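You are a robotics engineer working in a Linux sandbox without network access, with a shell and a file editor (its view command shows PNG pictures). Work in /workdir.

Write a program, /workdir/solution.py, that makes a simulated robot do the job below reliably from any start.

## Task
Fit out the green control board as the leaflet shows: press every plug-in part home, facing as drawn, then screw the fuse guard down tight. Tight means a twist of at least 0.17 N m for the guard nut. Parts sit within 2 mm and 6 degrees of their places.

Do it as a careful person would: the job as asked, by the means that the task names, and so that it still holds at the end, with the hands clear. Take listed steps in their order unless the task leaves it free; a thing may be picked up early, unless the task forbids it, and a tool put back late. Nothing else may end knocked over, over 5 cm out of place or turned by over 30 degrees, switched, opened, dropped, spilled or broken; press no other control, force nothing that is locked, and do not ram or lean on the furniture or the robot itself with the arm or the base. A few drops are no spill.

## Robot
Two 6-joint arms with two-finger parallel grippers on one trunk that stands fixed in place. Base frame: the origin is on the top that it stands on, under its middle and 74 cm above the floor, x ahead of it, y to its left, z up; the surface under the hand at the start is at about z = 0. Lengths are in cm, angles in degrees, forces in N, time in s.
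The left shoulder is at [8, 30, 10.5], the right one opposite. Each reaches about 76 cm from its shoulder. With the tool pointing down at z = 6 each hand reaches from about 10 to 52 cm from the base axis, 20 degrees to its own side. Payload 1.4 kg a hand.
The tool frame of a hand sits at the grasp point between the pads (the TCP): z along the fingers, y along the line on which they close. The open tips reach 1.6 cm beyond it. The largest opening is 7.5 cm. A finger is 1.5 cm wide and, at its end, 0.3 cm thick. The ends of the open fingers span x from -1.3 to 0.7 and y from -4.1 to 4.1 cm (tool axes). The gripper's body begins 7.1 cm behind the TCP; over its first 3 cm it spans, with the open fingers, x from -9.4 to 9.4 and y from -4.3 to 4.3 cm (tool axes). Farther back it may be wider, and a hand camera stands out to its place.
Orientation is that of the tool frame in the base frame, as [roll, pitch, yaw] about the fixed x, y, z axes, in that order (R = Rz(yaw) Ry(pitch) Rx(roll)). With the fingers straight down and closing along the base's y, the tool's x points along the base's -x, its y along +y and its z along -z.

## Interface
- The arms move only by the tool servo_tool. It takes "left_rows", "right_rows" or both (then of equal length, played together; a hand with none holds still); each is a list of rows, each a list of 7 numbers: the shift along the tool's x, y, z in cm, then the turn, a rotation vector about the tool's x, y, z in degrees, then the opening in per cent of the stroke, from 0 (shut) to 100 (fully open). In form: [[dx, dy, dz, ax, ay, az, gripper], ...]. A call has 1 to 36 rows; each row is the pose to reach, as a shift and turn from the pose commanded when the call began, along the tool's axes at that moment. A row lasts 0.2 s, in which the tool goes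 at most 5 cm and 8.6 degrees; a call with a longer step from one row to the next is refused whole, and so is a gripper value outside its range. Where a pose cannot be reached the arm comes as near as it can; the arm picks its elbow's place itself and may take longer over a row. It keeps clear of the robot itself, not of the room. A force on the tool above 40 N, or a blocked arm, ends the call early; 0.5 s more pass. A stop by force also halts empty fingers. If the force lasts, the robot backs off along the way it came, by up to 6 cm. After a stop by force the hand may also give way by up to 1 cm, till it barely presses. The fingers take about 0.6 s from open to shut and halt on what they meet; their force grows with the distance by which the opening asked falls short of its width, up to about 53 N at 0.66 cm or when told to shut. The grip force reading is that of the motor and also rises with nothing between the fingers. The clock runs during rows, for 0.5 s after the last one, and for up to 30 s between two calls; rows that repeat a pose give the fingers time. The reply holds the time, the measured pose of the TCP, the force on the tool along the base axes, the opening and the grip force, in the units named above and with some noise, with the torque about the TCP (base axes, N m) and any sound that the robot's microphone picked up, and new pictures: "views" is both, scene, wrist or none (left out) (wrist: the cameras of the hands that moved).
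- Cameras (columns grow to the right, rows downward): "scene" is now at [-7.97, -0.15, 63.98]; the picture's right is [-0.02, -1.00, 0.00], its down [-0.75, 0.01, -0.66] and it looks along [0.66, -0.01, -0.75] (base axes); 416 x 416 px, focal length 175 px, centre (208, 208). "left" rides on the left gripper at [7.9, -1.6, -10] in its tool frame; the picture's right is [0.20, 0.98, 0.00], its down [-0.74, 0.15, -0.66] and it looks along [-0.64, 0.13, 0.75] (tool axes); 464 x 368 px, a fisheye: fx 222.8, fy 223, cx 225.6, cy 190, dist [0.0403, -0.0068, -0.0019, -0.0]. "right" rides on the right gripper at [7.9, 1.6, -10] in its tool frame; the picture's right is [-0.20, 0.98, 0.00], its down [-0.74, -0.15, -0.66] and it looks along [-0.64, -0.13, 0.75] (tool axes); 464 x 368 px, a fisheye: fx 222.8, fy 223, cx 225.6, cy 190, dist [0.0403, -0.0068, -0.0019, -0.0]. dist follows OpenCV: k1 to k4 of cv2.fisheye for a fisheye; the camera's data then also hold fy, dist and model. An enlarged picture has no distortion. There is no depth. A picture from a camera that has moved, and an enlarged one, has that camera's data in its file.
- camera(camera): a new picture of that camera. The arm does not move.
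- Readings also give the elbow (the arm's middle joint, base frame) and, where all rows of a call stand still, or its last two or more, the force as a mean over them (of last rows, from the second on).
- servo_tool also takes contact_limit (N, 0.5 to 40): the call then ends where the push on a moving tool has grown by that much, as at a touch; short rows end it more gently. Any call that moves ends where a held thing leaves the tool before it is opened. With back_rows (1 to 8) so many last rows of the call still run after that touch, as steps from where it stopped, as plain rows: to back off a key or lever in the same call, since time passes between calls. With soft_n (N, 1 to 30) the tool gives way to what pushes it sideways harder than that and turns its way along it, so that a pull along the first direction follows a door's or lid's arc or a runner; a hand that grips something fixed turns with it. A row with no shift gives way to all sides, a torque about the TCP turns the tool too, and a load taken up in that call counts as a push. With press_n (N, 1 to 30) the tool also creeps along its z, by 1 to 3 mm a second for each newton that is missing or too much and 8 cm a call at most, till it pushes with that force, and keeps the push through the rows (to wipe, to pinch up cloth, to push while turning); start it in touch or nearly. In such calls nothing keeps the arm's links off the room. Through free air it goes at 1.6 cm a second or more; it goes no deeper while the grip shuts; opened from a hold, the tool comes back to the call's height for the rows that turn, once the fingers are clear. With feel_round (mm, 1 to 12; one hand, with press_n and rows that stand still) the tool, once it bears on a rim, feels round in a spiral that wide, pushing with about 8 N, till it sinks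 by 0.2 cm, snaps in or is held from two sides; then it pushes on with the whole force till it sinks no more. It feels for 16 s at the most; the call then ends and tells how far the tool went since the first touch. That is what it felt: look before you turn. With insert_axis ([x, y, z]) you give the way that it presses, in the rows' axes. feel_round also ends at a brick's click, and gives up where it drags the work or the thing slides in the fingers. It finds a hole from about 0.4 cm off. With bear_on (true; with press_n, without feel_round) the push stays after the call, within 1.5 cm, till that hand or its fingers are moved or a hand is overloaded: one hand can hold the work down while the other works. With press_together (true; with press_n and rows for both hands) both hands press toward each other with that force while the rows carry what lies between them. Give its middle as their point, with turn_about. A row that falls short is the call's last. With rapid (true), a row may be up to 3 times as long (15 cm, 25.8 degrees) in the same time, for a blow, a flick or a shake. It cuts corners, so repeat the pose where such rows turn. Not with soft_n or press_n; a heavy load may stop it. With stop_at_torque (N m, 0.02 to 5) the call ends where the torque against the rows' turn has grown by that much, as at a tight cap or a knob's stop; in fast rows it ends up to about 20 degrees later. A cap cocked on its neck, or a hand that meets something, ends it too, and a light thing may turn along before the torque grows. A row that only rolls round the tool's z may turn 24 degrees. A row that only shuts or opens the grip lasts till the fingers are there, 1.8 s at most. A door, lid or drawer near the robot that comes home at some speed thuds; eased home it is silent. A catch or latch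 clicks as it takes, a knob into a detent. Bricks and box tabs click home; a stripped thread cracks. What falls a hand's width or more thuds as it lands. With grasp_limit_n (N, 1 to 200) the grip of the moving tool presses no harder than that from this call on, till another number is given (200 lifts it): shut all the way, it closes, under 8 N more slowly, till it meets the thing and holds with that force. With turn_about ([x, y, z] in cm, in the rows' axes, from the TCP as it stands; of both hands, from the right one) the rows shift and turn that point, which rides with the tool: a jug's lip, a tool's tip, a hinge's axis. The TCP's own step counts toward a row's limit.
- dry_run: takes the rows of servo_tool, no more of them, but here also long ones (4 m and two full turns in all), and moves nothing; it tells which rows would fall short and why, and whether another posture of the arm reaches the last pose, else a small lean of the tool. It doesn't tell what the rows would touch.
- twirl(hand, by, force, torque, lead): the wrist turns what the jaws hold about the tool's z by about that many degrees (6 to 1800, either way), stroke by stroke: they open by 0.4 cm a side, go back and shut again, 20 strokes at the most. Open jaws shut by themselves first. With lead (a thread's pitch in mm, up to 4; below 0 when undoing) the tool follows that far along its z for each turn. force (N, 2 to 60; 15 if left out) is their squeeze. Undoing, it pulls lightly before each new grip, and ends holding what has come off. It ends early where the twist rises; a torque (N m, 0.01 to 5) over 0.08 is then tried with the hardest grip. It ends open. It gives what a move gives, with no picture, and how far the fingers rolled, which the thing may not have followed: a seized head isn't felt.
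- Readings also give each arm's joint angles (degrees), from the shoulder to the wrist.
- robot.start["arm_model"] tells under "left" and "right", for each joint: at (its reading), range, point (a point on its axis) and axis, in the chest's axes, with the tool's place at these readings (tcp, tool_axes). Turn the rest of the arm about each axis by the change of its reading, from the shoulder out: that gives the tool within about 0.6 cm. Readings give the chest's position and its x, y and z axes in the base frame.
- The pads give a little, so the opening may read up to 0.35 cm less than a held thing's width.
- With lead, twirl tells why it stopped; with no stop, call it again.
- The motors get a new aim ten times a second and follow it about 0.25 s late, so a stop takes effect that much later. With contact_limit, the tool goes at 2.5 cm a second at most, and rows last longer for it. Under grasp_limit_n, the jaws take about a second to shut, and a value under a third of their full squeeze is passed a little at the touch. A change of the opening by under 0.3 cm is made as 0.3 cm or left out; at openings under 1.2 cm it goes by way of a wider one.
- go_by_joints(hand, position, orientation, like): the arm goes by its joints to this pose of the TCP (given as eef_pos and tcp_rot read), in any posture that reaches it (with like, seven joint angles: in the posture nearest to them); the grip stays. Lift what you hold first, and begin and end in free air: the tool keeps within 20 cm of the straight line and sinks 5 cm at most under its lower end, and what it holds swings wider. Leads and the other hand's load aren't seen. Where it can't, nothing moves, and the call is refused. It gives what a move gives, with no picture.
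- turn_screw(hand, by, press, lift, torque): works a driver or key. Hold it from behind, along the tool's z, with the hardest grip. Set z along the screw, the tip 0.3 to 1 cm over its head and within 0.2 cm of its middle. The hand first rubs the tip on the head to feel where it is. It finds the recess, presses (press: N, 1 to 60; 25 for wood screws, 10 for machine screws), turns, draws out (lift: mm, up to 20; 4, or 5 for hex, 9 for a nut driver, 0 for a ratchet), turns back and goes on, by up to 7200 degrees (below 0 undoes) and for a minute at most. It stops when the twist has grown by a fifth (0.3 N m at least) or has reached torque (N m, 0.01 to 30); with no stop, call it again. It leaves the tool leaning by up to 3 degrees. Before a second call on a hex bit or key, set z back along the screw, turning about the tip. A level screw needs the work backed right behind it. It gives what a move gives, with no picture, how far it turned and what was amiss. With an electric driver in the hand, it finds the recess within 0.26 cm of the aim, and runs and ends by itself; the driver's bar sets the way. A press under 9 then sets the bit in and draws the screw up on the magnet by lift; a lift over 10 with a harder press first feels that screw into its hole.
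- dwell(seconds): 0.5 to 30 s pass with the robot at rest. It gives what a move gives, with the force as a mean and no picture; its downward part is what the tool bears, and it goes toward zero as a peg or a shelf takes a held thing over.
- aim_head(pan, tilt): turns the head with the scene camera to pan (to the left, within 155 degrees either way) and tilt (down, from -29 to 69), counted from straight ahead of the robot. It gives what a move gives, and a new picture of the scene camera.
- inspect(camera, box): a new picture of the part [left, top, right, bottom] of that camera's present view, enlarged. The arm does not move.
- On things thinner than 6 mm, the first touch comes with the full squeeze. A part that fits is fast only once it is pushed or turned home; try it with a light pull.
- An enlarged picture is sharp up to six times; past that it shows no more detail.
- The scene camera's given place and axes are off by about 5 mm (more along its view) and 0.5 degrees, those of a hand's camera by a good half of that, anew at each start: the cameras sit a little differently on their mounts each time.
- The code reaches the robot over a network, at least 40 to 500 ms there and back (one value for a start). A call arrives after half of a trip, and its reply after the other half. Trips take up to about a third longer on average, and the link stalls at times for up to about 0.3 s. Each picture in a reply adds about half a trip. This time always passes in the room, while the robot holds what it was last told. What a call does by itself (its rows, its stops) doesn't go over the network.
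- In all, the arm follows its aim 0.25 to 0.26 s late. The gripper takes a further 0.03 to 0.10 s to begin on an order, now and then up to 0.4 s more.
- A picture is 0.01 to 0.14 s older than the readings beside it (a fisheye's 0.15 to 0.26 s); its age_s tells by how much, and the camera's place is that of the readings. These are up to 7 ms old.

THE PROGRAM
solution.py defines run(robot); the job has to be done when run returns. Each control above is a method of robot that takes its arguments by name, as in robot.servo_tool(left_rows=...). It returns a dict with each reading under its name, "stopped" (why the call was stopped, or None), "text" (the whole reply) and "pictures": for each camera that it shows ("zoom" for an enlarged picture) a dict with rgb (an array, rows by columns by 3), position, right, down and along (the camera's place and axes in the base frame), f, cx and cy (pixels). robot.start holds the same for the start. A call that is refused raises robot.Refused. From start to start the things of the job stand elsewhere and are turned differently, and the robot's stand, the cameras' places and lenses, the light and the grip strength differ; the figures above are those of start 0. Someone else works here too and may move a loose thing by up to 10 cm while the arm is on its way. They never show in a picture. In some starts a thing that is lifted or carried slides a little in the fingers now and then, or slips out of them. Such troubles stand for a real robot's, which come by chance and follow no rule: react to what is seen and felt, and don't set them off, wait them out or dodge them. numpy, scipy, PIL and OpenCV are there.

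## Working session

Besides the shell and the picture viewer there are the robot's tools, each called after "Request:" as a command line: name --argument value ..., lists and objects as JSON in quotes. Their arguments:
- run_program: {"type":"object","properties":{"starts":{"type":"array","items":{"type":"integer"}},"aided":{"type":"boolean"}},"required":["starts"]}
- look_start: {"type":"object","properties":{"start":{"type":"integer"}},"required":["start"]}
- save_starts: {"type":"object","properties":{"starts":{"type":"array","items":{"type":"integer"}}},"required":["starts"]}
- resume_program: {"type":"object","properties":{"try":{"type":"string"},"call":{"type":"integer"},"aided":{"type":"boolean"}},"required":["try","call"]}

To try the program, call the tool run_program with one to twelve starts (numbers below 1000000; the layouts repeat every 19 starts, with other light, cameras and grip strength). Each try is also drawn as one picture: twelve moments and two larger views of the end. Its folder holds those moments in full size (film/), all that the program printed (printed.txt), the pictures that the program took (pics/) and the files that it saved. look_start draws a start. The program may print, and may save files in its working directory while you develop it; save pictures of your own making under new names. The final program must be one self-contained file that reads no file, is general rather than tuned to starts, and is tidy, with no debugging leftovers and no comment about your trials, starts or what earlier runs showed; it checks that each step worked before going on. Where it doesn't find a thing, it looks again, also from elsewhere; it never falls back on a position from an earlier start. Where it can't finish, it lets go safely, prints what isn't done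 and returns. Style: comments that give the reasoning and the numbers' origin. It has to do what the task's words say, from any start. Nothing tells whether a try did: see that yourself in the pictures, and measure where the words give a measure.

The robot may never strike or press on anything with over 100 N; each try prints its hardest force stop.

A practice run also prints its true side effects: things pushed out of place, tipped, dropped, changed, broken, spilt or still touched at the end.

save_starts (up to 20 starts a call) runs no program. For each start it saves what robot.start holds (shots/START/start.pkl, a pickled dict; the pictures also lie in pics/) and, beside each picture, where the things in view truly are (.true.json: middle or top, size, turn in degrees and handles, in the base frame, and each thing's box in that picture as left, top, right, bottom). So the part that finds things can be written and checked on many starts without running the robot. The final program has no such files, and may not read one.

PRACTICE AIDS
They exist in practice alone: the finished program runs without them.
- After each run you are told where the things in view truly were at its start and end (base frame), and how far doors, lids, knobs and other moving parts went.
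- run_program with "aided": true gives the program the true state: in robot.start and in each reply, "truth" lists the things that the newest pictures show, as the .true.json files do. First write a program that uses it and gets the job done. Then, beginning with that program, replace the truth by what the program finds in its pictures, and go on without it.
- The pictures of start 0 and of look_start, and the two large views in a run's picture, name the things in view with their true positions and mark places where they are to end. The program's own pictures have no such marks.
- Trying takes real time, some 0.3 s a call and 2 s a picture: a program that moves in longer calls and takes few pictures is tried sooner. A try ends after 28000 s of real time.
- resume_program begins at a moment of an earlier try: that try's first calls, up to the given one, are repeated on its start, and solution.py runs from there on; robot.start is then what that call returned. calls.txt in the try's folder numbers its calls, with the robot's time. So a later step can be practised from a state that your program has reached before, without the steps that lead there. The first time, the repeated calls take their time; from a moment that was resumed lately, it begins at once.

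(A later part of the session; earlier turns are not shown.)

```bash
cd /workdir && cat src/e_arms.py src/f_table.py src/g_room.py
```

```text
# ----------------------------------------------------------------------------------------------
# The arms' geometry, from robot.start["arm_model"]. Joint angles here count from a straight arm
# that points up; the readings' third joint, which is fixed, is left out.
# ----------------------------------------------------------------------------------------------

BASES = {"left": np.array([6.0, 30.0, 10.5]), "right": np.array([6.0, -30.0, 10.5])}
SHOULDER, UPPER_ARM, FOREARM, WRIST = 2.0, 26.4, 25.22, 7.43
TOOL = np.array([4.4, 0.0, 16.59])
# The elbow is kept bent by 14 degrees or more, as a straight arm can't be steered outward.
LIMITS = np.array([[-125, -88, 14, -74.3, -88, -118], [125, 118, 161.3, 101.7, 88, 118]])
AXES = [Z, Y, Y, Y, -X, Z]
LINKS = [(0, 0, 0), (SHOULDER, 0, 0), (0, 0, UPPER_ARM), (0, 0, FOREARM), (0, 0, WRIST), (0, 0, 0)]


def links(base, joints):
    """The poses of the six links and of the tool, for one set of joint angles or many."""
    joints = np.radians(joints)
    frame, frames = pose(None, base), []
    for i, (axis, link) in enumerate(zip(AXES, LINKS)):
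        across = np.cross(np.eye(3), axis)
        step = np.zeros(joints.shape[:-1] + (4, 4)) + pose(None, link)
        a = joints[..., i, None, None]
        step[..., :3, :3] += np.sin(a) * across + (1 - np.cos(a)) * (across @ across)
        frame = frame @ step
        frames.append(frame)
    return frames + [frame @ pose(None, TOOL)]


def tool_at(base, joints):
    return links(base, joints)[-1]


def joints_for(base, tool):
    """The joint angles for one pose of the tool or many, with the elbow up; nan beyond reach."""
    x, z = tool[..., :3, 0], tool[..., :3, 2]
    wrist = tool[..., :3, 3] - tool[..., :3, :3] @ TOOL - base
    pan = np.arctan2(wrist[..., 1], wrist[..., 0])
    ahead = np.stack([np.cos(pan), np.sin(pan), 0 * pan], -1)
    side = np.cross(Z, ahead)
    swerve = (z * side).sum(-1)
    along = unit(z - swerve[..., None] * side)
    end = wrist - WRIST * along
    out, up = (end * ahead).sum(-1) - SHOULDER, end[..., 2]
    bend = (out ** 2 + up ** 2 - UPPER_ARM ** 2 - FOREARM ** 2) / (2 * UPPER_ARM * FOREARM)
    elbow = np.arccos(np.where(np.abs(bend) < 1, bend, np.nan))
    lift = np.arctan2(out, up) - np.arctan2(FOREARM * np.sin(elbow), UPPER_ARM + FOREARM * np.cos(elbow))
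    nod = (np.arctan2((along * ahead).sum(-1), along[..., 2]) - lift - elbow + np.pi) % (2 * np.pi) - np.pi
    level = np.cross(side, along)
    roll = np.arctan2((x * np.cross(z, level)).sum(-1), (x * level).sum(-1))
    return np.degrees(np.stack([pan, lift, elbow, nod, np.arcsin(np.clip(swerve, -1, 1)), roll], -1))


def leeway(joints):
    """How many degrees the joint that is nearest to a limit has left."""
    return np.nan_to_num(np.minimum(joints - LIMITS[0], LIMITS[1] - joints).min(-1), nan=-99.0)


def camera_pose(picture):
    u, _, v = np.linalg.svd(np.array([picture["right"], picture["down"], picture["along"]], float).T)
    return pose(u @ v, picture["position"])


def read_pose(reading, hand):
    rotation = Rotation.from_euler("xyz", reading[hand + "_tcp_rot"], degrees=True).as_matrix()
    return pose(rotation, reading[hand + "_eef_pos"])


# ----------------------------------------------------------------------------------------------
# What is on the table
# ----------------------------------------------------------------------------------------------

class Thing:
    def __init__(self, name, frame):
        self.name, self.shape = name, {**PARTS, **FIXTURES}[name]
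        self.sharp = False  # its pose is from close by, not from the head's far view
        self.loose = name in PARTS  # it is a part that isn't fitted yet
        self.place(frame)

    def place(self, frame):
        self.frame = frame
        # For a part that looks much the same when turned about its z: what speaks for each turn.
        self.facings = {a: 0.0 for a in FACINGS.get(self.name, [0])}

    def distance(self, points):
        return self.shape.clearance(carry(inverse(self.frame), np.reshape(points, (-1, 3)))).min()

    @property
    def middle(self):
        return carry(self.frame, self.shape.middle)

    @property
    def model(self):
        return self.shape, self.frame


FACINGS = {"relay": [0, 90, 180, 270], "driver": [0, 180], "arming plug": [0, 180], "radio": [0, 180],
           "processor": [0, 180]}
# The robot's own footing: the head's pole, which leans back, and each arm's plate and column.
POLE = Solid([*rod("finger", 8, (0, 5)).corners, *rod("finger", 8, (45, 50), (-20, 0)).corners], "finger")
FOOTING = [(Shape([rod("steel", 12, (0, 2)), POLE]), shift(-0.5))] + [
    (Shape([box("finger", (7.4, 20.2), (0, 0.6)), rod("finger", 9, (0.6, 6)), rod("finger", 12, (6, 15))]),
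     shift(*base[:2])) for base in BASES.values()]


class Terrain:
    """The height of whatever is on the table, on a grid of millimetres."""

    CORNER, CELLS = np.array([-25.0, -95.0]), np.array([1100, 1900])

    def __init__(self, models, ground=None):
        self.heights = np.zeros(self.CELLS, np.int16) if ground is None else ground.heights.copy()
        self.widened = {}
        for shape, frame in models:
            for solid in shape.solids:
                self.add(solid, frame)

    def cells(self, points):
        return np.clip(((points[..., :2] - self.CORNER) * 10 + 0.5).astype(int), 0, self.CELLS - 1)

    def add(self, solid, frame):
        corners = carry(frame, solid.corners)
        cells = self.cells(corners)
        low, high = cells.min(0), cells.max(0) + 1
        covered = np.zeros(high - low, np.uint8)
        cv2.fillConvexPoly(covered, cv2.convexHull(np.int32(cells - low)[:, ::-1]), 1)
        x, y = (np.arange(low[i], high[i]) / 10 + self.CORNER[i] for i in (0, 1))
        top = np.full(covered.shape, corners[:, 2].max())
        for a, b, c, d in solid.planes @ inverse(frame):
            if c > 0.2:
                top = np.minimum(top, -(a * x[:, None] + b * y + d) / c)
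        patch = self.heights[low[0]:high[0], low[1]:high[1]]
        np.maximum(patch, np.int16(100 * top * covered), out=patch)

    def over(self, points, margin):
        """How high each point is over the highest thing within margin of it; below 0, over the lowest."""
        if margin not in self.widened:
            size = 2 * round(10 * abs(margin)) + 1
            kind = cv2.MORPH_ELLIPSE if margin < 0.6 else cv2.MORPH_RECT
            widen = cv2.dilate if margin > 0 else cv2.erode
            self.widened[margin] = widen(self.heights, cv2.getStructuringElement(kind, (size, size)))
        cells = self.cells(points)
        return points[..., 2] - self.widened[margin][cells[..., 0], cells[..., 1]] / 100

    def room(self, points, margins, low=0.0):
        """How much room sets of points have, up to the widest margin. Below them, low cm count as more room."""
        return np.max([np.minimum(m, self.over(points, m).min(-1) + low) for m in margins], 0)


# ----------------------------------------------------------------------------------------------
# Finding things in a view of the table
# ----------------------------------------------------------------------------------------------

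# The stuffs that give each flat thing away. The first of a group is its own; the others may cover it.
FLAT_SIGNS = {"board": [["pcb"], ["black"]], "rack": [["wood"], ["pink"]], "tray": [["wood", "amber"]],
              "guard": [["amber"]]}
# For a part: its telling stuff, and the least and most of it that may show in one patch, in square cm.
PART_SIGNS = {**{f"{colour} fuse": (colour, 0.4, 12) for colour in ("yellow", "green", "orange", "blue")},
              "driver": ("purple", 0.15, 20), "relay": ("black", 1.5, 45), "arming plug": ("red", 0.4, 14),
              "radio": ("white", 0.8, 30), "processor": ("blue", 0.2, 25), "standoff": ("white", 0.15, 30),
              "nut": ("brass", 0.5, 16)}
SPHERE = unit(np.random.default_rng(0).normal(size=(200, 3)))


def disc(radius):
    size = 2 * int(radius) + 1
    return cv2.getStructuringElement(cv2.MORPH_ELLIPSE, (size, size))


def mat_colour(rgb):
    """The colour of the mat, in a picture where it is the commonest grey."""
    colours = rgb.reshape(-1, 3).astype(np.float32)
    greys = colours[np.ptp(colours, axis=1) < 0.3 * colours.max(1)]
    return np.median(greys if len(greys) else colours, 0) + 0.1


def panorama(tiles, columns, correction):
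    """One view from enlarged pictures of equal size that adjoin, with the fall of the light taken out."""
    rgb = np.vstack([np.hstack([tile["rgb"] for tile in tiles[i:i + columns]]) for i in range(0, len(tiles), columns)])
    small = cv2.resize(rgb, None, fx=1 / 8, fy=1 / 8, interpolation=cv2.INTER_AREA).astype(np.float32)
    grey = mat_colour(small[len(small) // 3:, small.shape[1] // 4:-small.shape[1] // 4])
    level = np.ones(small.shape[:2], np.float32)
    for band in (0.3, 0.2, 0.15):
        _, saturation, brightness = tint(small / grey / level[..., None])
        bare = np.float32((saturation < 0.13) & (np.abs(np.log(brightness)) < band))
        level = np.divide(*[cv2.GaussianBlur(a, (0, 0), 9) + 0.003 for a in (bare * (small / grey).mean(-1), bare)])
    light = grey * cv2.resize(level, rgb.shape[1::-1])[..., None]
    return View({**tiles[0], "rgb": rgb}, correction @ camera_pose(tiles[0]), light, "even mat")


def find_fixture(view, name, others, **where):
    """The fit of the board, the rack or the tray, which lie flat on the table."""
    shape = FIXTURES[name]
    flat = find_flat(view, shape, FLAT_SIGNS[name], others, **where)
    # The tray is nearly the same from both sides, so its rails have to tell.
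    fits = [Fit([view], shape, flat @ turn(a * Z), others, 1.2, (1.5, 1.5, 1, 3, 3, 5))
            for a in ((0, 180) if name == "tray" else (0,))]
    first = max(fits, key=lambda fit: fit.count)
    again = Fit([view], shape, first.frame, others, 1.0, (1.5, 1.5, 1, 3, 3, 5))
    return max(first, again, key=lambda fit: fit.count)


def find_guard(view, known, terrain):
    """The fit of the guard, which lies flat on whatever is under it."""
    guess = find_flat(view, PARTS["guard"], FLAT_SIGNS["guard"], FOOTING)
    pixel, fits = view.project(carry(guess, 0.4 * Z)), []
    for height in np.arange(0, 5.1, 0.3):
        frame = pose(guess[:3, :3], view.on_level(pixel, height + 0.4) - 0.4 * Z)
        if abs(terrain.over(carry(frame, skin(PARTS["guard"])), 0.1).min()) < 0.3:
            fits.append(Fit([view], PARTS["guard"], frame, known, 0.8, (1, 1, 0.2, 1, 1, 4)))
    return max(fits, key=lambda fit: fit.count, default=None)


@lru_cache(None)
def skin(shape, spacing=0.3):
    return shape.skin(spacing)


class Strangeness:
    """What a view shows that is neither table nor robot (balls) nor a known thing, at half its size."""

    def __init__(self, view, known, balls=()):
        self.view, self.known = view, known
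        self.pixels = np.stack(np.meshgrid(*[np.arange(0, n - 1, 2) + 0.5 for n in view.size]), -1)
        self.tints = tint(sample(view.rgb, self.pixels))
        self.ground = view.on_level(self.pixels, 1.0)
        self.scale = view.scale(self.ground[len(self.ground) // 2, self.ground.shape[1] // 2]) / 2
        stuff = view.cast(self.pixels.reshape(-1, 2), known)[3].reshape(self.pixels.shape[:2])
        expected = np.maximum(likeness(self.tints, view.mat), likeness(self.tints, STUFF_INDEX["bench"]))
        for kind in np.unique(stuff[stuff >= 0]):
            near = cv2.dilate(np.uint8(stuff == kind), disc(max(0.25 * self.scale, 1))) > 0
            expected = np.where(near, np.maximum(expected, likeness(self.tints, kind)), expected)
        self.strange = np.ones(expected.shape, np.uint8)
        for middle, radius in balls:
            self.strike(middle + radius * SPHERE)
        for shape, frame in FOOTING:
            for solid in shape.solids:
                self.strike(carry(frame, solid.corners))
        self.by_robot = cv2.dilate(1 - self.strange, disc(2))
        self.strange *= expected < -1.5
        # No part is 6 cm across both ways. What is that big belongs to other work, and may be tall.
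        closed = cv2.morphologyEx(self.strange, cv2.MORPH_CLOSE, disc(0.3 * self.scale))
        gaps = cv2.connectedComponents(1 - closed)[1]
        closed[(np.bincount(gaps.ravel()) < 100 * self.scale ** 2)[gaps]] = 1
        self.big = cv2.morphologyEx(closed, cv2.MORPH_OPEN, disc(3.0 * self.scale))
        for _ in range(3):  # give them back their corners
            self.big = closed * cv2.dilate(self.big, disc(0.45 * self.scale))
        self.keep_out = self.behind_big()
        self.terrain = Terrain(known, self.keep_out)

    def strike(self, points):
        """Take what lies within the outline of these points as explained."""
        if ((points - self.view.eye) @ self.view.camera[:3, 2] > 2).all():
            cv2.fillConvexPoly(self.strange, cv2.convexHull(np.int32(self.view.project(points) / 2)), 0)

    def behind_big(self):
        """A terrain that rises steeply to 28 cm (a leaflet) from the foot of each big thing on, seen from the eye."""
        terrain, feet = Terrain([]), self.view.on_level(self.pixels[self.big > 0]) - self.view.eye
        nearest = np.full(720, 300.0)
        np.minimum.at(nearest, np.int32(np.degrees(np.arctan2(feet[:, 1], feet[:, 0])) * 2 + 360), norm(feet[:, :2]))
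        x, y = (np.arange(Terrain.CELLS[i]) / 10 + Terrain.CORNER[i] - self.view.eye[i] for i in (0, 1))
        bearing = np.int32(np.degrees(np.arctan2(y, x[:, None])) * 2 + 360) % 720
        terrain.heights[:] = 100 * np.clip(3.5 * (np.hypot(y, x[:, None]) - nearest[bearing]), 0, 28)
        return terrain

    def spots(self, shown, least, most, count):
        """The places where a patch of these pixels shows that has the size of a part, in square cm."""
        shown = cv2.morphologyEx(np.float32(self.strange * shown), cv2.MORPH_OPEN, np.ones((2, 2), np.uint8))
        patches = cv2.connectedComponents(np.uint8(shown > 0.2))[1]
        size, in_big, by_robot = (np.bincount(patches.ravel(), w.ravel()) / self.scale ** 2
                                  for w in (shown > 0.2, self.big, self.by_robot))
        # A patch at the robot's outline is most likely a bit of the robot, so it comes last.
        shown *= np.float32((size < most) * (in_big < 0.4 * size) * np.where(by_robot > 0, 0.25, 1))[patches]
        areas = 2 * np.pi * 0.9 ** 2 * cv2.GaussianBlur(shown, (0, 0), 0.9 * self.scale)
        # An arm can pick nothing up that lies over 62 cm from its base.
        reach = np.min([norm(self.ground - base) for base in BASES.values()], 0)
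        areas[(self.terrain.over(self.ground, 0.1) < -9) | (reach > 62)] = 0
        for _ in range(count):
            row, column = np.unravel_index(areas.argmax(), areas.shape)
            if areas[row, column] < least:
                return
            cv2.circle(areas, (int(column), int(row)), int(2.2 * self.scale), 0, -1)
            if patches[row, column]:
                areas[cv2.dilate(np.uint8(patches == patches[row, column]), disc(self.scale)) > 0] *= 0.5
            # The part rests on whatever its ray comes down on, with its middle about 1 cm higher.
            ray = np.array([self.view.on_level(self.pixels[row, column], z) for z in np.arange(4.5, 0.7, -0.2)])
            yield ray[np.argmax(np.r_[self.terrain.over(ray[:-1], 0.1) < 1.0, True])]

    def parts(self, wanted, barred=()):
        """Those of the wanted parts (a list of names) that show. Barred: names and places that proved false."""
        guesses, found = [], []

        def consider(name, place):
            fit = recognise([self.view], PARTS[name], place, 1.2, self.known, count=6, depth=0.3)
            thing = Thing(name, fit.frame)
            trace("candidate", name, place, fit.support, fit.merit)
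            if all(other != name or norm(thing.middle - at) > 2.5 for other, at in barred):
                # Any patch of the right colour has merit; only the part itself has the right outline.
                guesses.append((fit.merit * fit.support ** 3, thing))

        def lacking(name):
            return sum(thing.name == name for thing in found) < wanted.count(name)

        def choose(least):
            for worth, thing in sorted(guesses, key=lambda guess: -guess[0]):
                if worth > least and lacking(thing.name) and not any(self.overlap(thing, other) for other in found):
                    found.append(thing)
                    self.strike(carry(thing.frame, thing.shape.corners[:, None] + 0.4 * SPHERE[:30]).reshape(-1, 3))

        for name in dict.fromkeys(wanted):
            stuff, *areas = PART_SIGNS[name]
            for place in self.spots(np.exp(likeness(self.tints, STUFF_INDEX[stuff])), *areas, 2 * wanted.count(name) + 5):
                consider(name, place)
        choose(0.9)
        # Glare or an odd pose may hide a part's colour, so try those that lack on all that is left.
        for place in self.spots(1, 0.8, 30, 8):
            for name in filter(lacking, dict.fromkeys(wanted)):
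                consider(name, place)
        choose(0.12)
        return found

    def overlap(self, a, b):
        pixels = self.view.project(carry(a.frame, skin(a.shape)))
        return (self.view.cast(pixels, [b.model])[1] == 0).mean() > 0.4

    def clutter(self):
        """Where something lies that is still not explained."""
        left = cv2.morphologyEx(self.strange * (1 - self.big), cv2.MORPH_OPEN, disc(0.5 * self.scale))
        step = max(int(0.7 * self.scale), 1)
        return self.ground[::step, ::step][left[::step, ::step] > 0]


# ----------------------------------------------------------------------------------------------
# The room that the hands and arms take
# ----------------------------------------------------------------------------------------------

# Palm, motor, camera stalk and camera, as boxes in the tool's frame that serve for either hand.
BODY = np.array([((-9.6, -4.4, -9.2), (0.9, 4.4, -6.0)), ((-8, -3.6, -20), (-0.8, 3.6, -9)),
                 ((-1, -2.6, -12.8), (9, 2.6, -11.3)), ((6.5, -3.7, -12.7), (10.7, 3.7, -8.2))])
# Balls round the arm: the link that carries each, its place on that link and its radius.
BALLS = [*[(1, (0, 0, z), 4.6) for z in (2, 6, 10, 14, 18, 22)], (2, (0, 0, 0), 6.5),
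         *[(2, (0.17 * z - 4.3, 0, z), 5.5) for z in (2, 7, 12, 17)], (2, (0, 0, 21), 4.5),
         (3, (0, 0, 0), 4.5), *[(4, (x, 0, 0), 4.0) for x in (-4.5, 0, 4.5)]]
RADII = np.array([radius for _, _, radius in BALLS])
UPPER, LOWER = slice(0, 10), slice(7, None)


def fin(z):
    """A finger's back edge, inner face and outer face at these z."""
    return [np.interp(-z, -FIN[:, 0], FIN[:, i]) for i in (1, 2, 3)]


def on_pad(x, z):
    """How far inside the outline of a finger's pad a place is."""
    return np.minimum(np.minimum(FIN_FRONT - x, 0.78 * (x - fin(z)[0])), TIP - z)


def hand_clearance(points, shut, wide):
    """How far points in a tool's frame are from that hand, while its fingers go between two openings."""
    x, y, z = np.moveaxis(points, -1, 0)
    across = np.maximum(shut / 2 - np.abs(y), np.abs(y) - wide / 2 - fin(z)[2])
    room = np.maximum(np.maximum(-on_pad(x, z), FIN[-1, 0] - z), across)
    for low, high in BODY:
        sides = [np.maximum(a - v, v - b) for v, a, b in zip((x, y, z), low, high)]
        room = np.minimum(room, np.maximum(np.maximum(sides[0], sides[1]), sides[2]))
    return room


def fin_points(heights, spacing):
    """Points on the outer faces and the edges of the shut fingers, each with the side that it is on."""
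    points = []
    for z in heights:
        back, inner, outer = fin(z)
        row = np.linspace(back, FIN_FRONT, int((FIN_FRONT - back) / spacing) + 2)
        points += [(x, outer, z) for x in row] + [(x, inner, z) for x in (row if z == TIP else row[[0, -1]])]
    return np.array([(x, side * y, z, side) for side in (-1, 1) for x, y, z in points])


def body_points(spacing):
    points = Shape([box("finger", (b - a)[:2], (a[2], b[2]), (a + b)[:2] / 2) for a, b in BODY]).skin(spacing)
    return np.c_[points, np.zeros(len(points))]


ENDS = fin_points([TIP, 0.4, -1.2], 9)
TIPS = fin_points(np.linspace(TIP, -2.2, 10), 0.5)
REST = np.vstack([fin_points([-3, -3.9, -4.7, -5.4], 1.1), body_points(2.6)])
WHOLE = np.vstack([fin_points([TIP, 0.4, -0.8, -2], 1.1), REST])


def hand_points(points, opening):
    """Those points with the fingers this far open; for many openings, a set for each."""
    return points[:, :3] + np.multiply.outer(np.multiply.outer(np.asarray(opening) / 2, points[:, 3]), Y)


class Bulk:
    """An arm in one posture or many, with what its hand holds (points in the tool's frame)."""

    def __init__(self, base, joints, opening, load=np.zeros((0, 3))):
        frames = links(base, joints)
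        self.tool, self.opening = frames[-1], opening
        self.balls = np.concatenate([carry(frames[link], [place]) for link, place, _ in BALLS], -2)
        self.points = carry(self.tool, np.vstack([hand_points(WHOLE, opening), load]))

    def from_balls(self, balls, radii):
        squares = ((self.points ** 2).sum(-1)[..., None] + (balls ** 2).sum(-1)[..., None, :]
                   - 2 * self.points @ np.swapaxes(balls, -1, -2))
        return (np.sqrt(np.maximum(squares.min(-2), 0)) - radii).min(-1)

    def own_room(self, terrain):
        """The room between the hand and its own arm, and between the forearm and what is on the table."""
        return np.minimum(self.from_balls(self.balls[..., UPPER, :], RADII[UPPER]),
                          (terrain.over(self.balls[..., LOWER, :], 5.0) - RADII[LOWER]).min(-1))

    def room(self, terrain, other=None, hands=True):
        """All the room that it has, up to 2.5 cm."""
        rooms = [terrain.room(self.points, (0.5, 1.2, 2.5)), self.own_room(terrain)]
        if other is not None:
            apart = norm(self.balls[..., None, :] - other.balls[..., None, :, :]) - RADII[:, None] - RADII
            rooms += [apart.min((-1, -2)), self.from_balls(other.balls, RADII), other.from_balls(self.balls, RADII)]
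        if other is not None and hands:
            rooms += [hand_clearance(carry(inverse(a.tool), b.points), a.opening, a.opening).min(-1)
                      for a, b in ((self, other), (other, self))]
        return np.min(rooms, 0)
```

```bash
cd /workdir && cat src/h_motion.py src/i_plan.py
```

```text
# ----------------------------------------------------------------------------------------------
# Moving an arm
# ----------------------------------------------------------------------------------------------

# Friction lets each joint trail its aim by about this many degrees, and its gears have some play.
BAND = np.array([0.45, 1.3, 1.1, 1.4, 1.0, 1.0])
PLAY = np.array([0.17, 0.09, 0.06, 0.15, 0.18, 0.35])
# Raised and folded back, out of the head's view of the table and of the other arm's way.
AWAY = np.array([0.0, -40, 85, 10, 0, 0])
# Everything of the job is lower than this, so a hand that stays above it knocks nothing over.
CEILING = 7.5


class Trouble(Exception):
    """A step didn't go as meant. The job then looks again and tries anew."""


def eased(count):
    shares = np.arange(1, count + 1) / count
    return 0.5 * shares + 0.25 * (1 - np.cos(np.pi * shares))


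class Link:
    """The robot, with the last readings that it gave."""

    def __init__(self, robot):
        self.robot, self.reply = robot, robot.start

    def call(self, name, **arguments):
        try:
            reply = getattr(self.robot, name)(**arguments)
        except self.robot.Refused as refusal:
            raise Trouble(f"{name} was refused: {refusal}") from refusal
        if "left_eef_pos" in reply:
            self.reply = reply
        return reply

    def enlarge(self, camera, frame):
        return self.call("inspect", camera=camera, box=[float(edge) for edge in frame])["pictures"]["zoom"]


class Arm:
    """Joint angles come in three kinds: aim (as commanded), read (as the motors tell) and joints (as they are)."""

    def __init__(self, link, name):
        self.link, self.name, self.lens = link, name, link.reply["pictures"][name]
        self.given_mount = inverse(read_pose(link.reply, name)) @ camera_pose(self.lens)
        self.base, self.mount, self.offsets, self.gear_play = BASES[name], self.given_mount, np.zeros(6), PLAY
        self.home, self.grey = self.read, mat_colour(self.lens["rgb"])
        self.aim, self.aim_known, self.opening = self.read, False, STROKE
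        self.other, self.held, self.grasp = None, None, None

    def tool_at(self, joints):
        return tool_at(self.base, joints)

    def joints_for(self, tool):
        return joints_for(self.base, tool)

    @property
    def read(self):
        return joints_for(BASES[self.name], read_pose(self.link.reply, self.name))

    @property
    def pull(self):
        """From -1 to 1 for each joint: to which side of its play the motor has drawn it."""
        return np.clip((self.aim - self.read) / (0.85 * BAND), -1, 1)

    @property
    def joints(self):
        return self.read + self.offsets - self.gear_play * self.pull

    @property
    def tool(self):
        return self.tool_at(self.joints)

    @property
    def camera(self):
        return self.tool @ self.mount

    @property
    def width(self):
        return self.link.reply[self.name + "_gripper_width"]

    @property
    def force(self):
        return np.array(self.link.reply[self.name + "_wrist_force"])

    @property
    def fingers(self):
        return fingers(round(self.width * 20) / 20), self.tool

    @property
    def load(self):
        """The pose of what it holds."""
        return self.tool @ inverse(self.grasp.frame)

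    def bulk(self, joints=None):
        load = carry(inverse(self.grasp.frame), skin(self.held.shape, 1.5)) if self.held else np.zeros((0, 3))
        return Bulk(self.base, self.joints if joints is None else joints, max(self.width, self.opening), load)

    def look(self, point, half):
        """An enlarged view of what lies within half (cm) of a point."""
        lens, (x, y, z) = self.lens, carry(inverse(self.camera), point)
        off = np.arctan2(np.hypot(x, y), z)
        radius = lens["f"] * off * np.polyval([*lens["dist"][::-1], 1], off ** 2)
        size = np.array(lens["rgb"].shape[1::-1])
        # Past six times, an enlarged picture shows no more.
        half = np.clip(lens["f"] * np.arctan(half / norm([x, y, z])), size[0] / 12, 0.4 * size[1])
        middle = np.clip([lens["cx"], lens["cy"]] + radius * unit([x, y]), half + 1, size - half - 1)
        return View(self.link.enlarge(self.name, [*middle - half, *middle + half]), self.camera, self.grey)

    def check(self, reply):
        """After a stop or a row that fell short, the robot aims at about where the arm has got to."""
        amiss = reply["stopped"] or next((key for key in reply if "out of reach" in key), None)
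        if amiss:
            self.aim, self.aim_known = self.read, False
            raise Trouble(f"the {self.name} arm stopped: {amiss}")

    def play(self, path, **options):
        """Aim at these joint angles, one row for each."""
        path = np.array(path)
        if np.isnan(path).any():
            raise Trouble(f"the {self.name} arm can't reach that far")
        steps = inverse(self.tool_at(self.aim)) @ self.tool_at(path)
        rows = np.c_[steps[:, :3, 3], spin_of(steps), np.full(len(path), 100 * self.opening / STROKE)]
        reply = self.link.call("servo_tool", **{self.name + "_rows": rows.round(4).tolist()}, **options)
        self.aim = path[-1]
        self.check(reply)

    def grip(self, opening):
        self.opening = float(np.clip(opening, 0, STROKE))
        self.play([self.aim])

    def find_aim(self):
        """Rows count from the robot's own aim, so when that is in doubt, give it a new one outright."""
        aim, tool = self.read, read_pose(self.link.reply, self.name)
        with warnings.catch_warnings():
            warnings.simplefilter("ignore")  # of gimbal lock, which does no harm here
            angles = Rotation.from_matrix(tool[:3, :3]).as_euler("xyz", degrees=True)
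        reply = self.link.call("go_by_joints", hand=self.name, position=tool[:3, 3].tolist(), orientation=angles.tolist())
        self.aim, self.aim_known = aim, True
        self.check(reply)

    def rows_to(self, aim, pace, least=1):
        """The fewest eased rows to an aim, with each at most pace times as long as a plain row may be."""
        for count in range(least, 36):
            path = self.aim + np.outer([0, *eased(count)], aim - self.aim)
            tools = self.tool_at(path)
            far, turned = gap(tools[:-1], tools[1:])
            if max(far.max() / 5, turned.max() / 8.6) < pace:
                break
        return list(path[1:])

    def glide(self, joints):
        """Go briskly and straight in joint space. One call may not turn the tool by half a turn."""
        start, end = self.aim, joints - self.offsets
        tools = self.tool_at(np.linspace(start, end, 20))
        parts = int(gap(tools[:-1], tools[1:])[1].sum() / 170) + 1
        for aim in np.linspace(start, end, parts + 1)[1:]:
            self.play(self.rows_to(aim, 2.3, 2) + [aim], rapid=True)

    def route(self, goal, terrain, other):
        """Joint angles to go through, with 2.2 cm of room save near the ends; None if none are found."""
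        start = self.joints
        ends = self.bulk(np.array([start, goal]))
        at_ends, lowest = ends.room(terrain, other), ends.points[..., 2].min(1)

        def clear(a, b):
            bulk = self.bulk(np.linspace(a, b, int(np.abs(b - a) @ [1, 1, 0.8, 0.5, 0.4, 0.2] / 3) + 3))
            far = norm(bulk.tool[:, None, :3, 3] - ends.tool[:, :3, 3])
            high = bulk.points[..., 2].min(1) >= np.minimum((lowest - 0.3 + 0.4 * far).min(1), CEILING)
            return high.all() and (bulk.room(terrain, other) >= np.minimum((at_ends - 0.3 + 0.15 * far).min(1), 2.2)).all()

        def raised(joints, by):
            return np.clip(joints - [0, by, 0, 0, 0, 0], LIMITS[0] + 4, LIMITS[1] - 4)

        def backed(joints, by):
            return self.joints_for(self.tool_at(joints) @ shift(z=-by))

        random = np.random.default_rng(1)
        outs, ins = ([vias for vias in ([], [raised(j, 12)], [backed(j, 6)], [raised(j, 28)],
                                        [backed(j, 6), raised(backed(j, 6), 20)])
                      if all(leeway(via) > 2 for via in vias)] for j in (start, goal))
        middles = [[]] + [[raised((start + goal) / 2, by)] for by in (15, 35)] + [[AWAY]] + [
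            [raised((start + goal) / 2 + random.normal(size=6) * [25, 15, 20, 25, 20, 20], 25)] for _ in range(8)]
        ways = [[start, *out, *middle, *back[::-1], goal] for out in outs for middle in middles for back in ins]
        known = {}
        for way in sorted(ways, key=len):
            for a, b in zip(way, way[1:]):
                key = a.tobytes() + b.tobytes()
                if key not in known:
                    known[key] = clear(a, b)
                if not known[key]:
                    break
            else:
                return way[1:]
        return None

    def settle(self, tool, onward, within):
        """Come to a pose, within so many cm, with each joint's friction taken up the way that it goes on.

        A joint that is nudged sticks and then jumps, but after the same run-up it stops at the same
        place. So it takes the run-up again, with the aim trimmed by what it missed.
        """
        goal = self.joints_for(tool)
        way = np.where(self.joints_for(onward) < goal, -1, 1)
        aim = goal - self.offsets + way * (0.9 * BAND + self.gear_play)
        for _ in range(4):
            back = aim - 2.6 * way * BAND
            self.play(self.rows_to(back, 0.5, 2) + [back + share * (aim - back) for share in eased(4)] + [aim])
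            miss = carry(inverse(self.tool), carry(tool, [TIP * Z])[0]) - TIP * Z
            trace("settle", self.name, miss, gap(self.tool, tool)[1])
            # A miss along the way on does no harm.
            ahead = unit(carry(inverse(tool), onward[:3, 3]))
            if norm(miss - 0.7 * (miss @ ahead) * ahead) < within and gap(self.tool, tool)[1] < 12 * within:
                break
            aim = aim + 0.9 * (goal - self.joints)

    def slide(self, tool, step=0.7):
        """Go straight to a pose, by about step (cm) a row. Joints that reverse have their friction taken up first."""
        start, lag = self.tool, self.aim - self.read
        far, turned = gap(start, tool)
        path = self.joints_for(between(start, tool, eased(min(int(max(far / step, turned / 4)) + 2, 30))))
        move = path[-1] - self.joints
        reverse = (np.sign(move) * lag < 0.4 * BAND) & (np.abs(move) > 0.12)
        trims = np.where(reverse, np.sign(move) * (0.9 * BAND + self.gear_play) - self.offsets, self.aim - self.joints)
        first = self.rows_to(self.joints + trims, 0.9) if reverse.any() else []
        self.play([*first, *path + trims, path[-1] + trims])

    def lean(self, by):
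        """Move the aim by a vector. Against something firm, the soft arm then pushes that way, by 4 to 8 N a cm."""
        tool = self.tool_at(self.aim)
        self.play(self.joints_for(between(tool, shift(*by) @ tool, [*eased(int(norm(by) / 0.6) + 2), 1])))

    def relax(self):
        """Stop pushing, and stay."""
        self.play(self.rows_to(self.read, 0.25, 2))


# ----------------------------------------------------------------------------------------------
# Planning how to hold a part. Costs are in points; a hand-over counts as much as a poor grasp.
# ----------------------------------------------------------------------------------------------

HAND_OVER = 4.0


@dataclass
class Grasp:
    """One way to hold a part or, with arrays, many."""
    frame: np.ndarray  # the tool's pose in the part's frame
    centre: np.ndarray  # the middle of what the pads touch, in the part's frame
    width: np.ndarray
    wide: np.ndarray  # the opening to come and go with
    dip: np.ndarray  # how far the tips reach past the nearest point of the part
    cost: np.ndarray

    def __getitem__(self, index):
        return Grasp(*(np.asarray(field)[index] for field in vars(self).values()))

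    @staticmethod
    def joined(batches):
        return Grasp(*(np.concatenate(fields) for fields in zip(*(vars(batch).values() for batch in batches))))


def faces(shape, axis):
    """The shape as two pads see it that close along an axis, in cells of a millimetre.

    Gives the cells' places, how far out the shape reaches in each toward either pad, and the same for
    only those faces that may be squeezed: the flats of its body, and not pins, loop or antenna.
    """
    points = skin(shape, 0.09)
    out = np.outer([1, -1], points @ axis)
    firm = np.zeros(out.shape, bool)
    for solid in shape.solids:
        if np.ptp(solid.corners, axis=0).prod() > 0.8:
            inside = (points @ solid.planes[:, :3].T + solid.planes[:, 3]).max(1) < 0.02
            firm |= inside & (out > np.outer([1, -1], solid.corners @ axis).max(1, keepdims=True) - 0.03)
    plane = swing(Z, axis)[:, :2]
    cells, index = np.unique(np.round(points @ plane / 0.1), axis=0, return_inverse=True)
    reach, flats = np.full((2, 2, len(cells)), -9.0)
    for side in (0, 1):
        np.maximum.at(reach[side], index, out[side])
        np.maximum.at(flats[side], index[firm[side]], out[side, firm[side]])
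    return 0.1 * cells @ plane.T, reach, flats


@lru_cache(None)
def grasps(name):
    """All sound ways to hold a part, in steps of 15 degrees and 3 mm."""
    shape, batches = PARTS[name], []
    axes = {"guard": [Y], "nut": [Z] + [r @ X for r in TURNS[1:12:2]]}
    for axis in axes.get("nut" if name == "standoff" else name, [X, Y, Z]):
        cells, reach, flats = faces(shape, axis)
        for flip, tilt in ((flip, tilt) for flip in (1, -1) for tilt in range(0, 360, 15)):
            along = spin(tilt * axis) @ (X if abs(axis[2]) > 0.5 else -Z)
            if name == "guard" and abs(along[2]) < 0.8:
                continue
            rotation = np.column_stack([np.cross(flip * axis, along), flip * axis, along])
            x, z = cells @ rotation[:, 0], cells @ along
            count = min(int(np.ptp(x) / 0.6) + 1, 8)
            aside, dip = (a.ravel() for a in np.meshgrid(np.arange(-count, count + 1) * 0.3, np.arange(0.55, 2.7, 0.3)))
            tx, tz = shape.middle @ rotation[:, 0] + aside, z.min() + dip - TIP
            depth = on_pad(x - tx[:, None], z - tz[:, None])
            # Whatever comes within a millimetre of the pads may end up between them.
            outmost = np.where(depth[:, None] > -0.1, reach, -9).max(2)
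            touch = (depth > 0) & (flats >= outmost[..., None] - 0.04).all(1)
            weights = touch / np.maximum(touch.sum(1, keepdims=True), 1)
            cx, cz = weights @ x, weights @ z
            # The patch should lie well inside the pad, and be wide enough that the part can't swivel.
            hold = on_pad(cx - tx, cz - tz)
            spread = np.sqrt(np.maximum(weights @ (x * x + z * z) - cx ** 2 - cz ** 2, 0))
            middle = flip * (outmost[:, 0] - outmost[:, 1]) / 2
            centre = np.c_[cx, middle, cz] @ rotation.T
            cost = (4 * np.maximum(0.42 - hold, 0) + 4 * np.maximum(0.45 - spread, 0)
                    + 0.4 * norm(np.cross(centre - shape.middle, axis)) + 2 * (outmost.sum(1) < 0.6))
            batch = Grasp(pose(rotation, np.c_[tx, middle, tz] @ rotation.T), centre, outmost.sum(1),
                          np.maximum(outmost.sum(1) + 0.9, 1.7), dip, cost)
            batches.append(batch[(touch.sum(1) > 8) & (hold > 0.17) & (spread > 0.2)])
    return Grasp.joined(batches)


def likeliest(costs, count, noise=2.0):
    """The indices of some of the cheapest, shuffled a little so that they aren't all alike."""
    order = np.argsort(costs + np.random.default_rng(count).uniform(0, noise, len(costs)))[:count]
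    return order[np.isfinite(costs[order])]


def grasp_costs(arm, frames, holds, terrain, costs, lift):
    """What it costs to have these grasps on a part at the best of some poses, and which pose that is.

    The hand has to be able to back off along its fingers, and to rise by lift. Tips that brush
    what is under them do no harm, so 1.5 mm less room will do there than beside them.
    """
    tools = (frames[:, None] @ holds.frame).reshape(-1, 4, 4)
    costs = np.where(tools[:, 2, 2] < -0.55, costs.ravel(), np.inf)
    tried = np.flatnonzero(np.isfinite(costs))
    tools, held = tools[tried], holds[tried % len(holds.cost)]
    backed = tools @ pose(None, np.outer(-held.dip - 3, Z))
    free = np.min([leeway(arm.joints_for(t)) for t in (tools, backed, shift(z=lift) @ tools)], 0)
    clear = terrain.over(carry(tools, hand_points(ENDS, held.wide)), 0.1).min(-1) > 0
    guess = np.where(clear & (free > 3), costs[tried] + 0.15 * np.maximum(14 - free, 0), np.inf)
    best = likeliest(guess, 2000)
    tools, held = tools[best], held[best]
    tips = np.min([terrain.room(carry(tools, hand_points(TIPS, opening)), (0.1, 0.2, 0.3, 0.5), 0.15)
                   for opening in (held.width, held.wide)], 0)
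    rest = terrain.room(carry(tools, hand_points(REST, held.wide)), (0.5, 1.2))
    costs = np.full(len(costs), np.inf)
    costs[tried[best]] = np.where((tips > 0.09) & (rest > 0.4), guess[best] + 16 * (0.5 - tips) ** 2 + 1.2 - rest, np.inf)
    costs = costs.reshape(len(frames), -1)
    return costs.min(0), costs.argmin(0)


def slant(frames, holds):
    """How many degrees the tool leans from straight down."""
    return np.degrees(np.arccos(np.clip(-(frames[:, None] @ holds.frame)[..., 2, 2], -1, 1)))


def pick_costs(arm, thing, holds, terrain):
    frames = thing.frame[None]
    return grasp_costs(arm, frames, holds, terrain, holds.cost + (slant(frames, holds) / 45) ** 2, 3)[0]


def seat_costs(arm, name, seats, holds, terrain):
    """A push should go along the fingers and through the part's middle. A nut has to lie on the tool's axis."""
    lean = slant(seats, holds)
    costs = holds.cost + (lean / 24) ** 2 + 1.5 * norm(holds.centre[:, :2])
    if name == "nut":
        off = norm(carry(inverse(holds.frame), [PARTS[name].middle])[:, 0, :2])
        costs = np.where((lean < 8) & (off < 0.25), costs + 4 * off, np.inf)
    return grasp_costs(arm, seats, holds, terrain, np.where(lean < 40, costs, np.inf), entry(name) + 2)


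def entry(name):
    """How high over its seat a part is when it first meets its socket or stud."""
    return {"standoff": STUD_TOP - PCB_TOP, "guard": STUD_TOP - PCB_TOP - 3.4,
            "nut": STUD_TOP - PCB_TOP - 3.8}.get(name, -PINS[0])


def pair_costs(first, second):
    """For each of some grasps and each of some others: the cost of having both hands on the part at once."""
    i, j = np.nonzero(first.frame[:, :3, 2] @ second.frame[:, :3, 2].T < 0.3)
    for points in (ENDS, np.vstack([TIPS, REST])):
        room = np.min([hand_clearance(carry(inverse(a.frame) @ b.frame, hand_points(points, b.width)),
                                      a.width[:, None], a.wide[:, None]).min(-1, initial=9)
                       for a, b in ((first[i], second[j]), (second[j], first[i]))], 0)
        i, j, room = (a[room > 0.17] for a in (i, j, room))
    costs = np.full((len(first.cost), len(second.cost)), np.inf)
    costs[i, j] = HAND_OVER + 14 * np.maximum(0.55 - room, 0) ** 2
    return costs


def chains(holds, starts, ends):
    """Ways from a first grasp to a last, as lists of (arm, index), the cheapest first.

    starts and ends give each arm's cost for each grasp. A tool can lean only some 35 degrees near
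    the table, so a part that lies the wrong way up goes from hand to hand, once or twice.
    """
    found = []
    for arm in starts:
        costs = starts[arm] + ends[arm]
        found += [(costs[i], [(arm, i)]) for i in likeliest(costs, 12, 0.2)]
    for twice in (False, True):
        if min([cost for cost, _ in found], default=99) < (1 + twice) * HAND_OVER + 3:
            break
        for arm in starts:
            first = likeliest(starts[arm], 30 if twice else 80)
            middle = likeliest(holds.cost, 200, 8.0) if twice else likeliest(ends[arm.other], 4000 // max(len(first), 8))
            last = likeliest(ends[arm], 40) if twice else middle
            if not len(first) or not len(last):
                continue
            costs = starts[arm][first, None] + pair_costs(holds[first], holds[middle])
            if twice:
                onward = pair_costs(holds[middle], holds[last]) + ends[arm][last]
                costs += holds.cost[middle] + onward.min(1)
            else:
                costs += ends[arm.other][middle]
            for i, j in zip(*np.unravel_index(likeliest(costs.ravel(), 25, 0.8), costs.shape)):
                chain = [(arm, first[i]), (arm.other, middle[j])]
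                found.append((costs[i, j], chain + [(arm, last[onward[j].argmin()])] if twice else chain))
    return sorted(found, key=lambda pair: pair[0])


ROTATIONS = Rotation.random(30000, np.random.default_rng(2)).as_matrix()


@lru_cache(None)
def offering_poses(arm):
    """Poses of the tool between the arms, low enough that a part which slips doesn't fall far."""
    tools = pose(ROTATIONS, np.random.default_rng(3).uniform((15, -15, 10), (42, 15, 24), (len(ROTATIONS), 3)))
    return tools[np.minimum(*[leeway(arm.joints_for(tools @ shift(z=z))) for z in (0, -5)]) > 8]


def meeting(arm, offered, taken, terrain):
    """The joint angles at which a hand can offer a part to the other one; None if there are none."""
    tools = offering_poses(arm)
    theirs = tools @ inverse(offered.frame) @ taken.frame
    joints = [arm.joints_for(tools), arm.other.joints_for(theirs),
              arm.other.joints_for(theirs @ shift(z=-taken.dip - 3))]
    free = np.min([leeway(j) for j in joints], 0)
    costs = np.where(free > 7, 0.1 * np.maximum(22 - free, 0) + 0.08 * tools[:, 2, 3], np.inf)
    for i in likeliest(costs, 25, 0.3):
        giver, taker = Bulk(arm.base, joints[0][i], offered.wide), Bulk(arm.other.base, np.array(joints)[1:, i], taken.wide)
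        high = min(giver.points[..., 2].min(), taker.points[..., 2].min()) > CEILING
        if high and giver.room(terrain) > 2 and (taker.room(terrain, giver, hands=False) > 2).all():
            return joints[0][i]
    return None


def lookouts(arm, point, distance, lean):
    """Joint angles at which the hand's camera sees a point from this far, from up to lean off upright.

    Also gives the ways in which it then looks. The point shows in the picture's upper half, clear
    of the fingers.
    """
    rays = ROTATIONS @ unit([0, -0.38, 1])
    steep = -rays[:, 2] > np.cos(np.radians(lean))
    joints = arm.joints_for(pose(ROTATIONS[steep], point - distance * rays[steep]) @ inverse(arm.mount))
    free = leeway(joints) > 6
    return joints[free], rays[steep][free]
```

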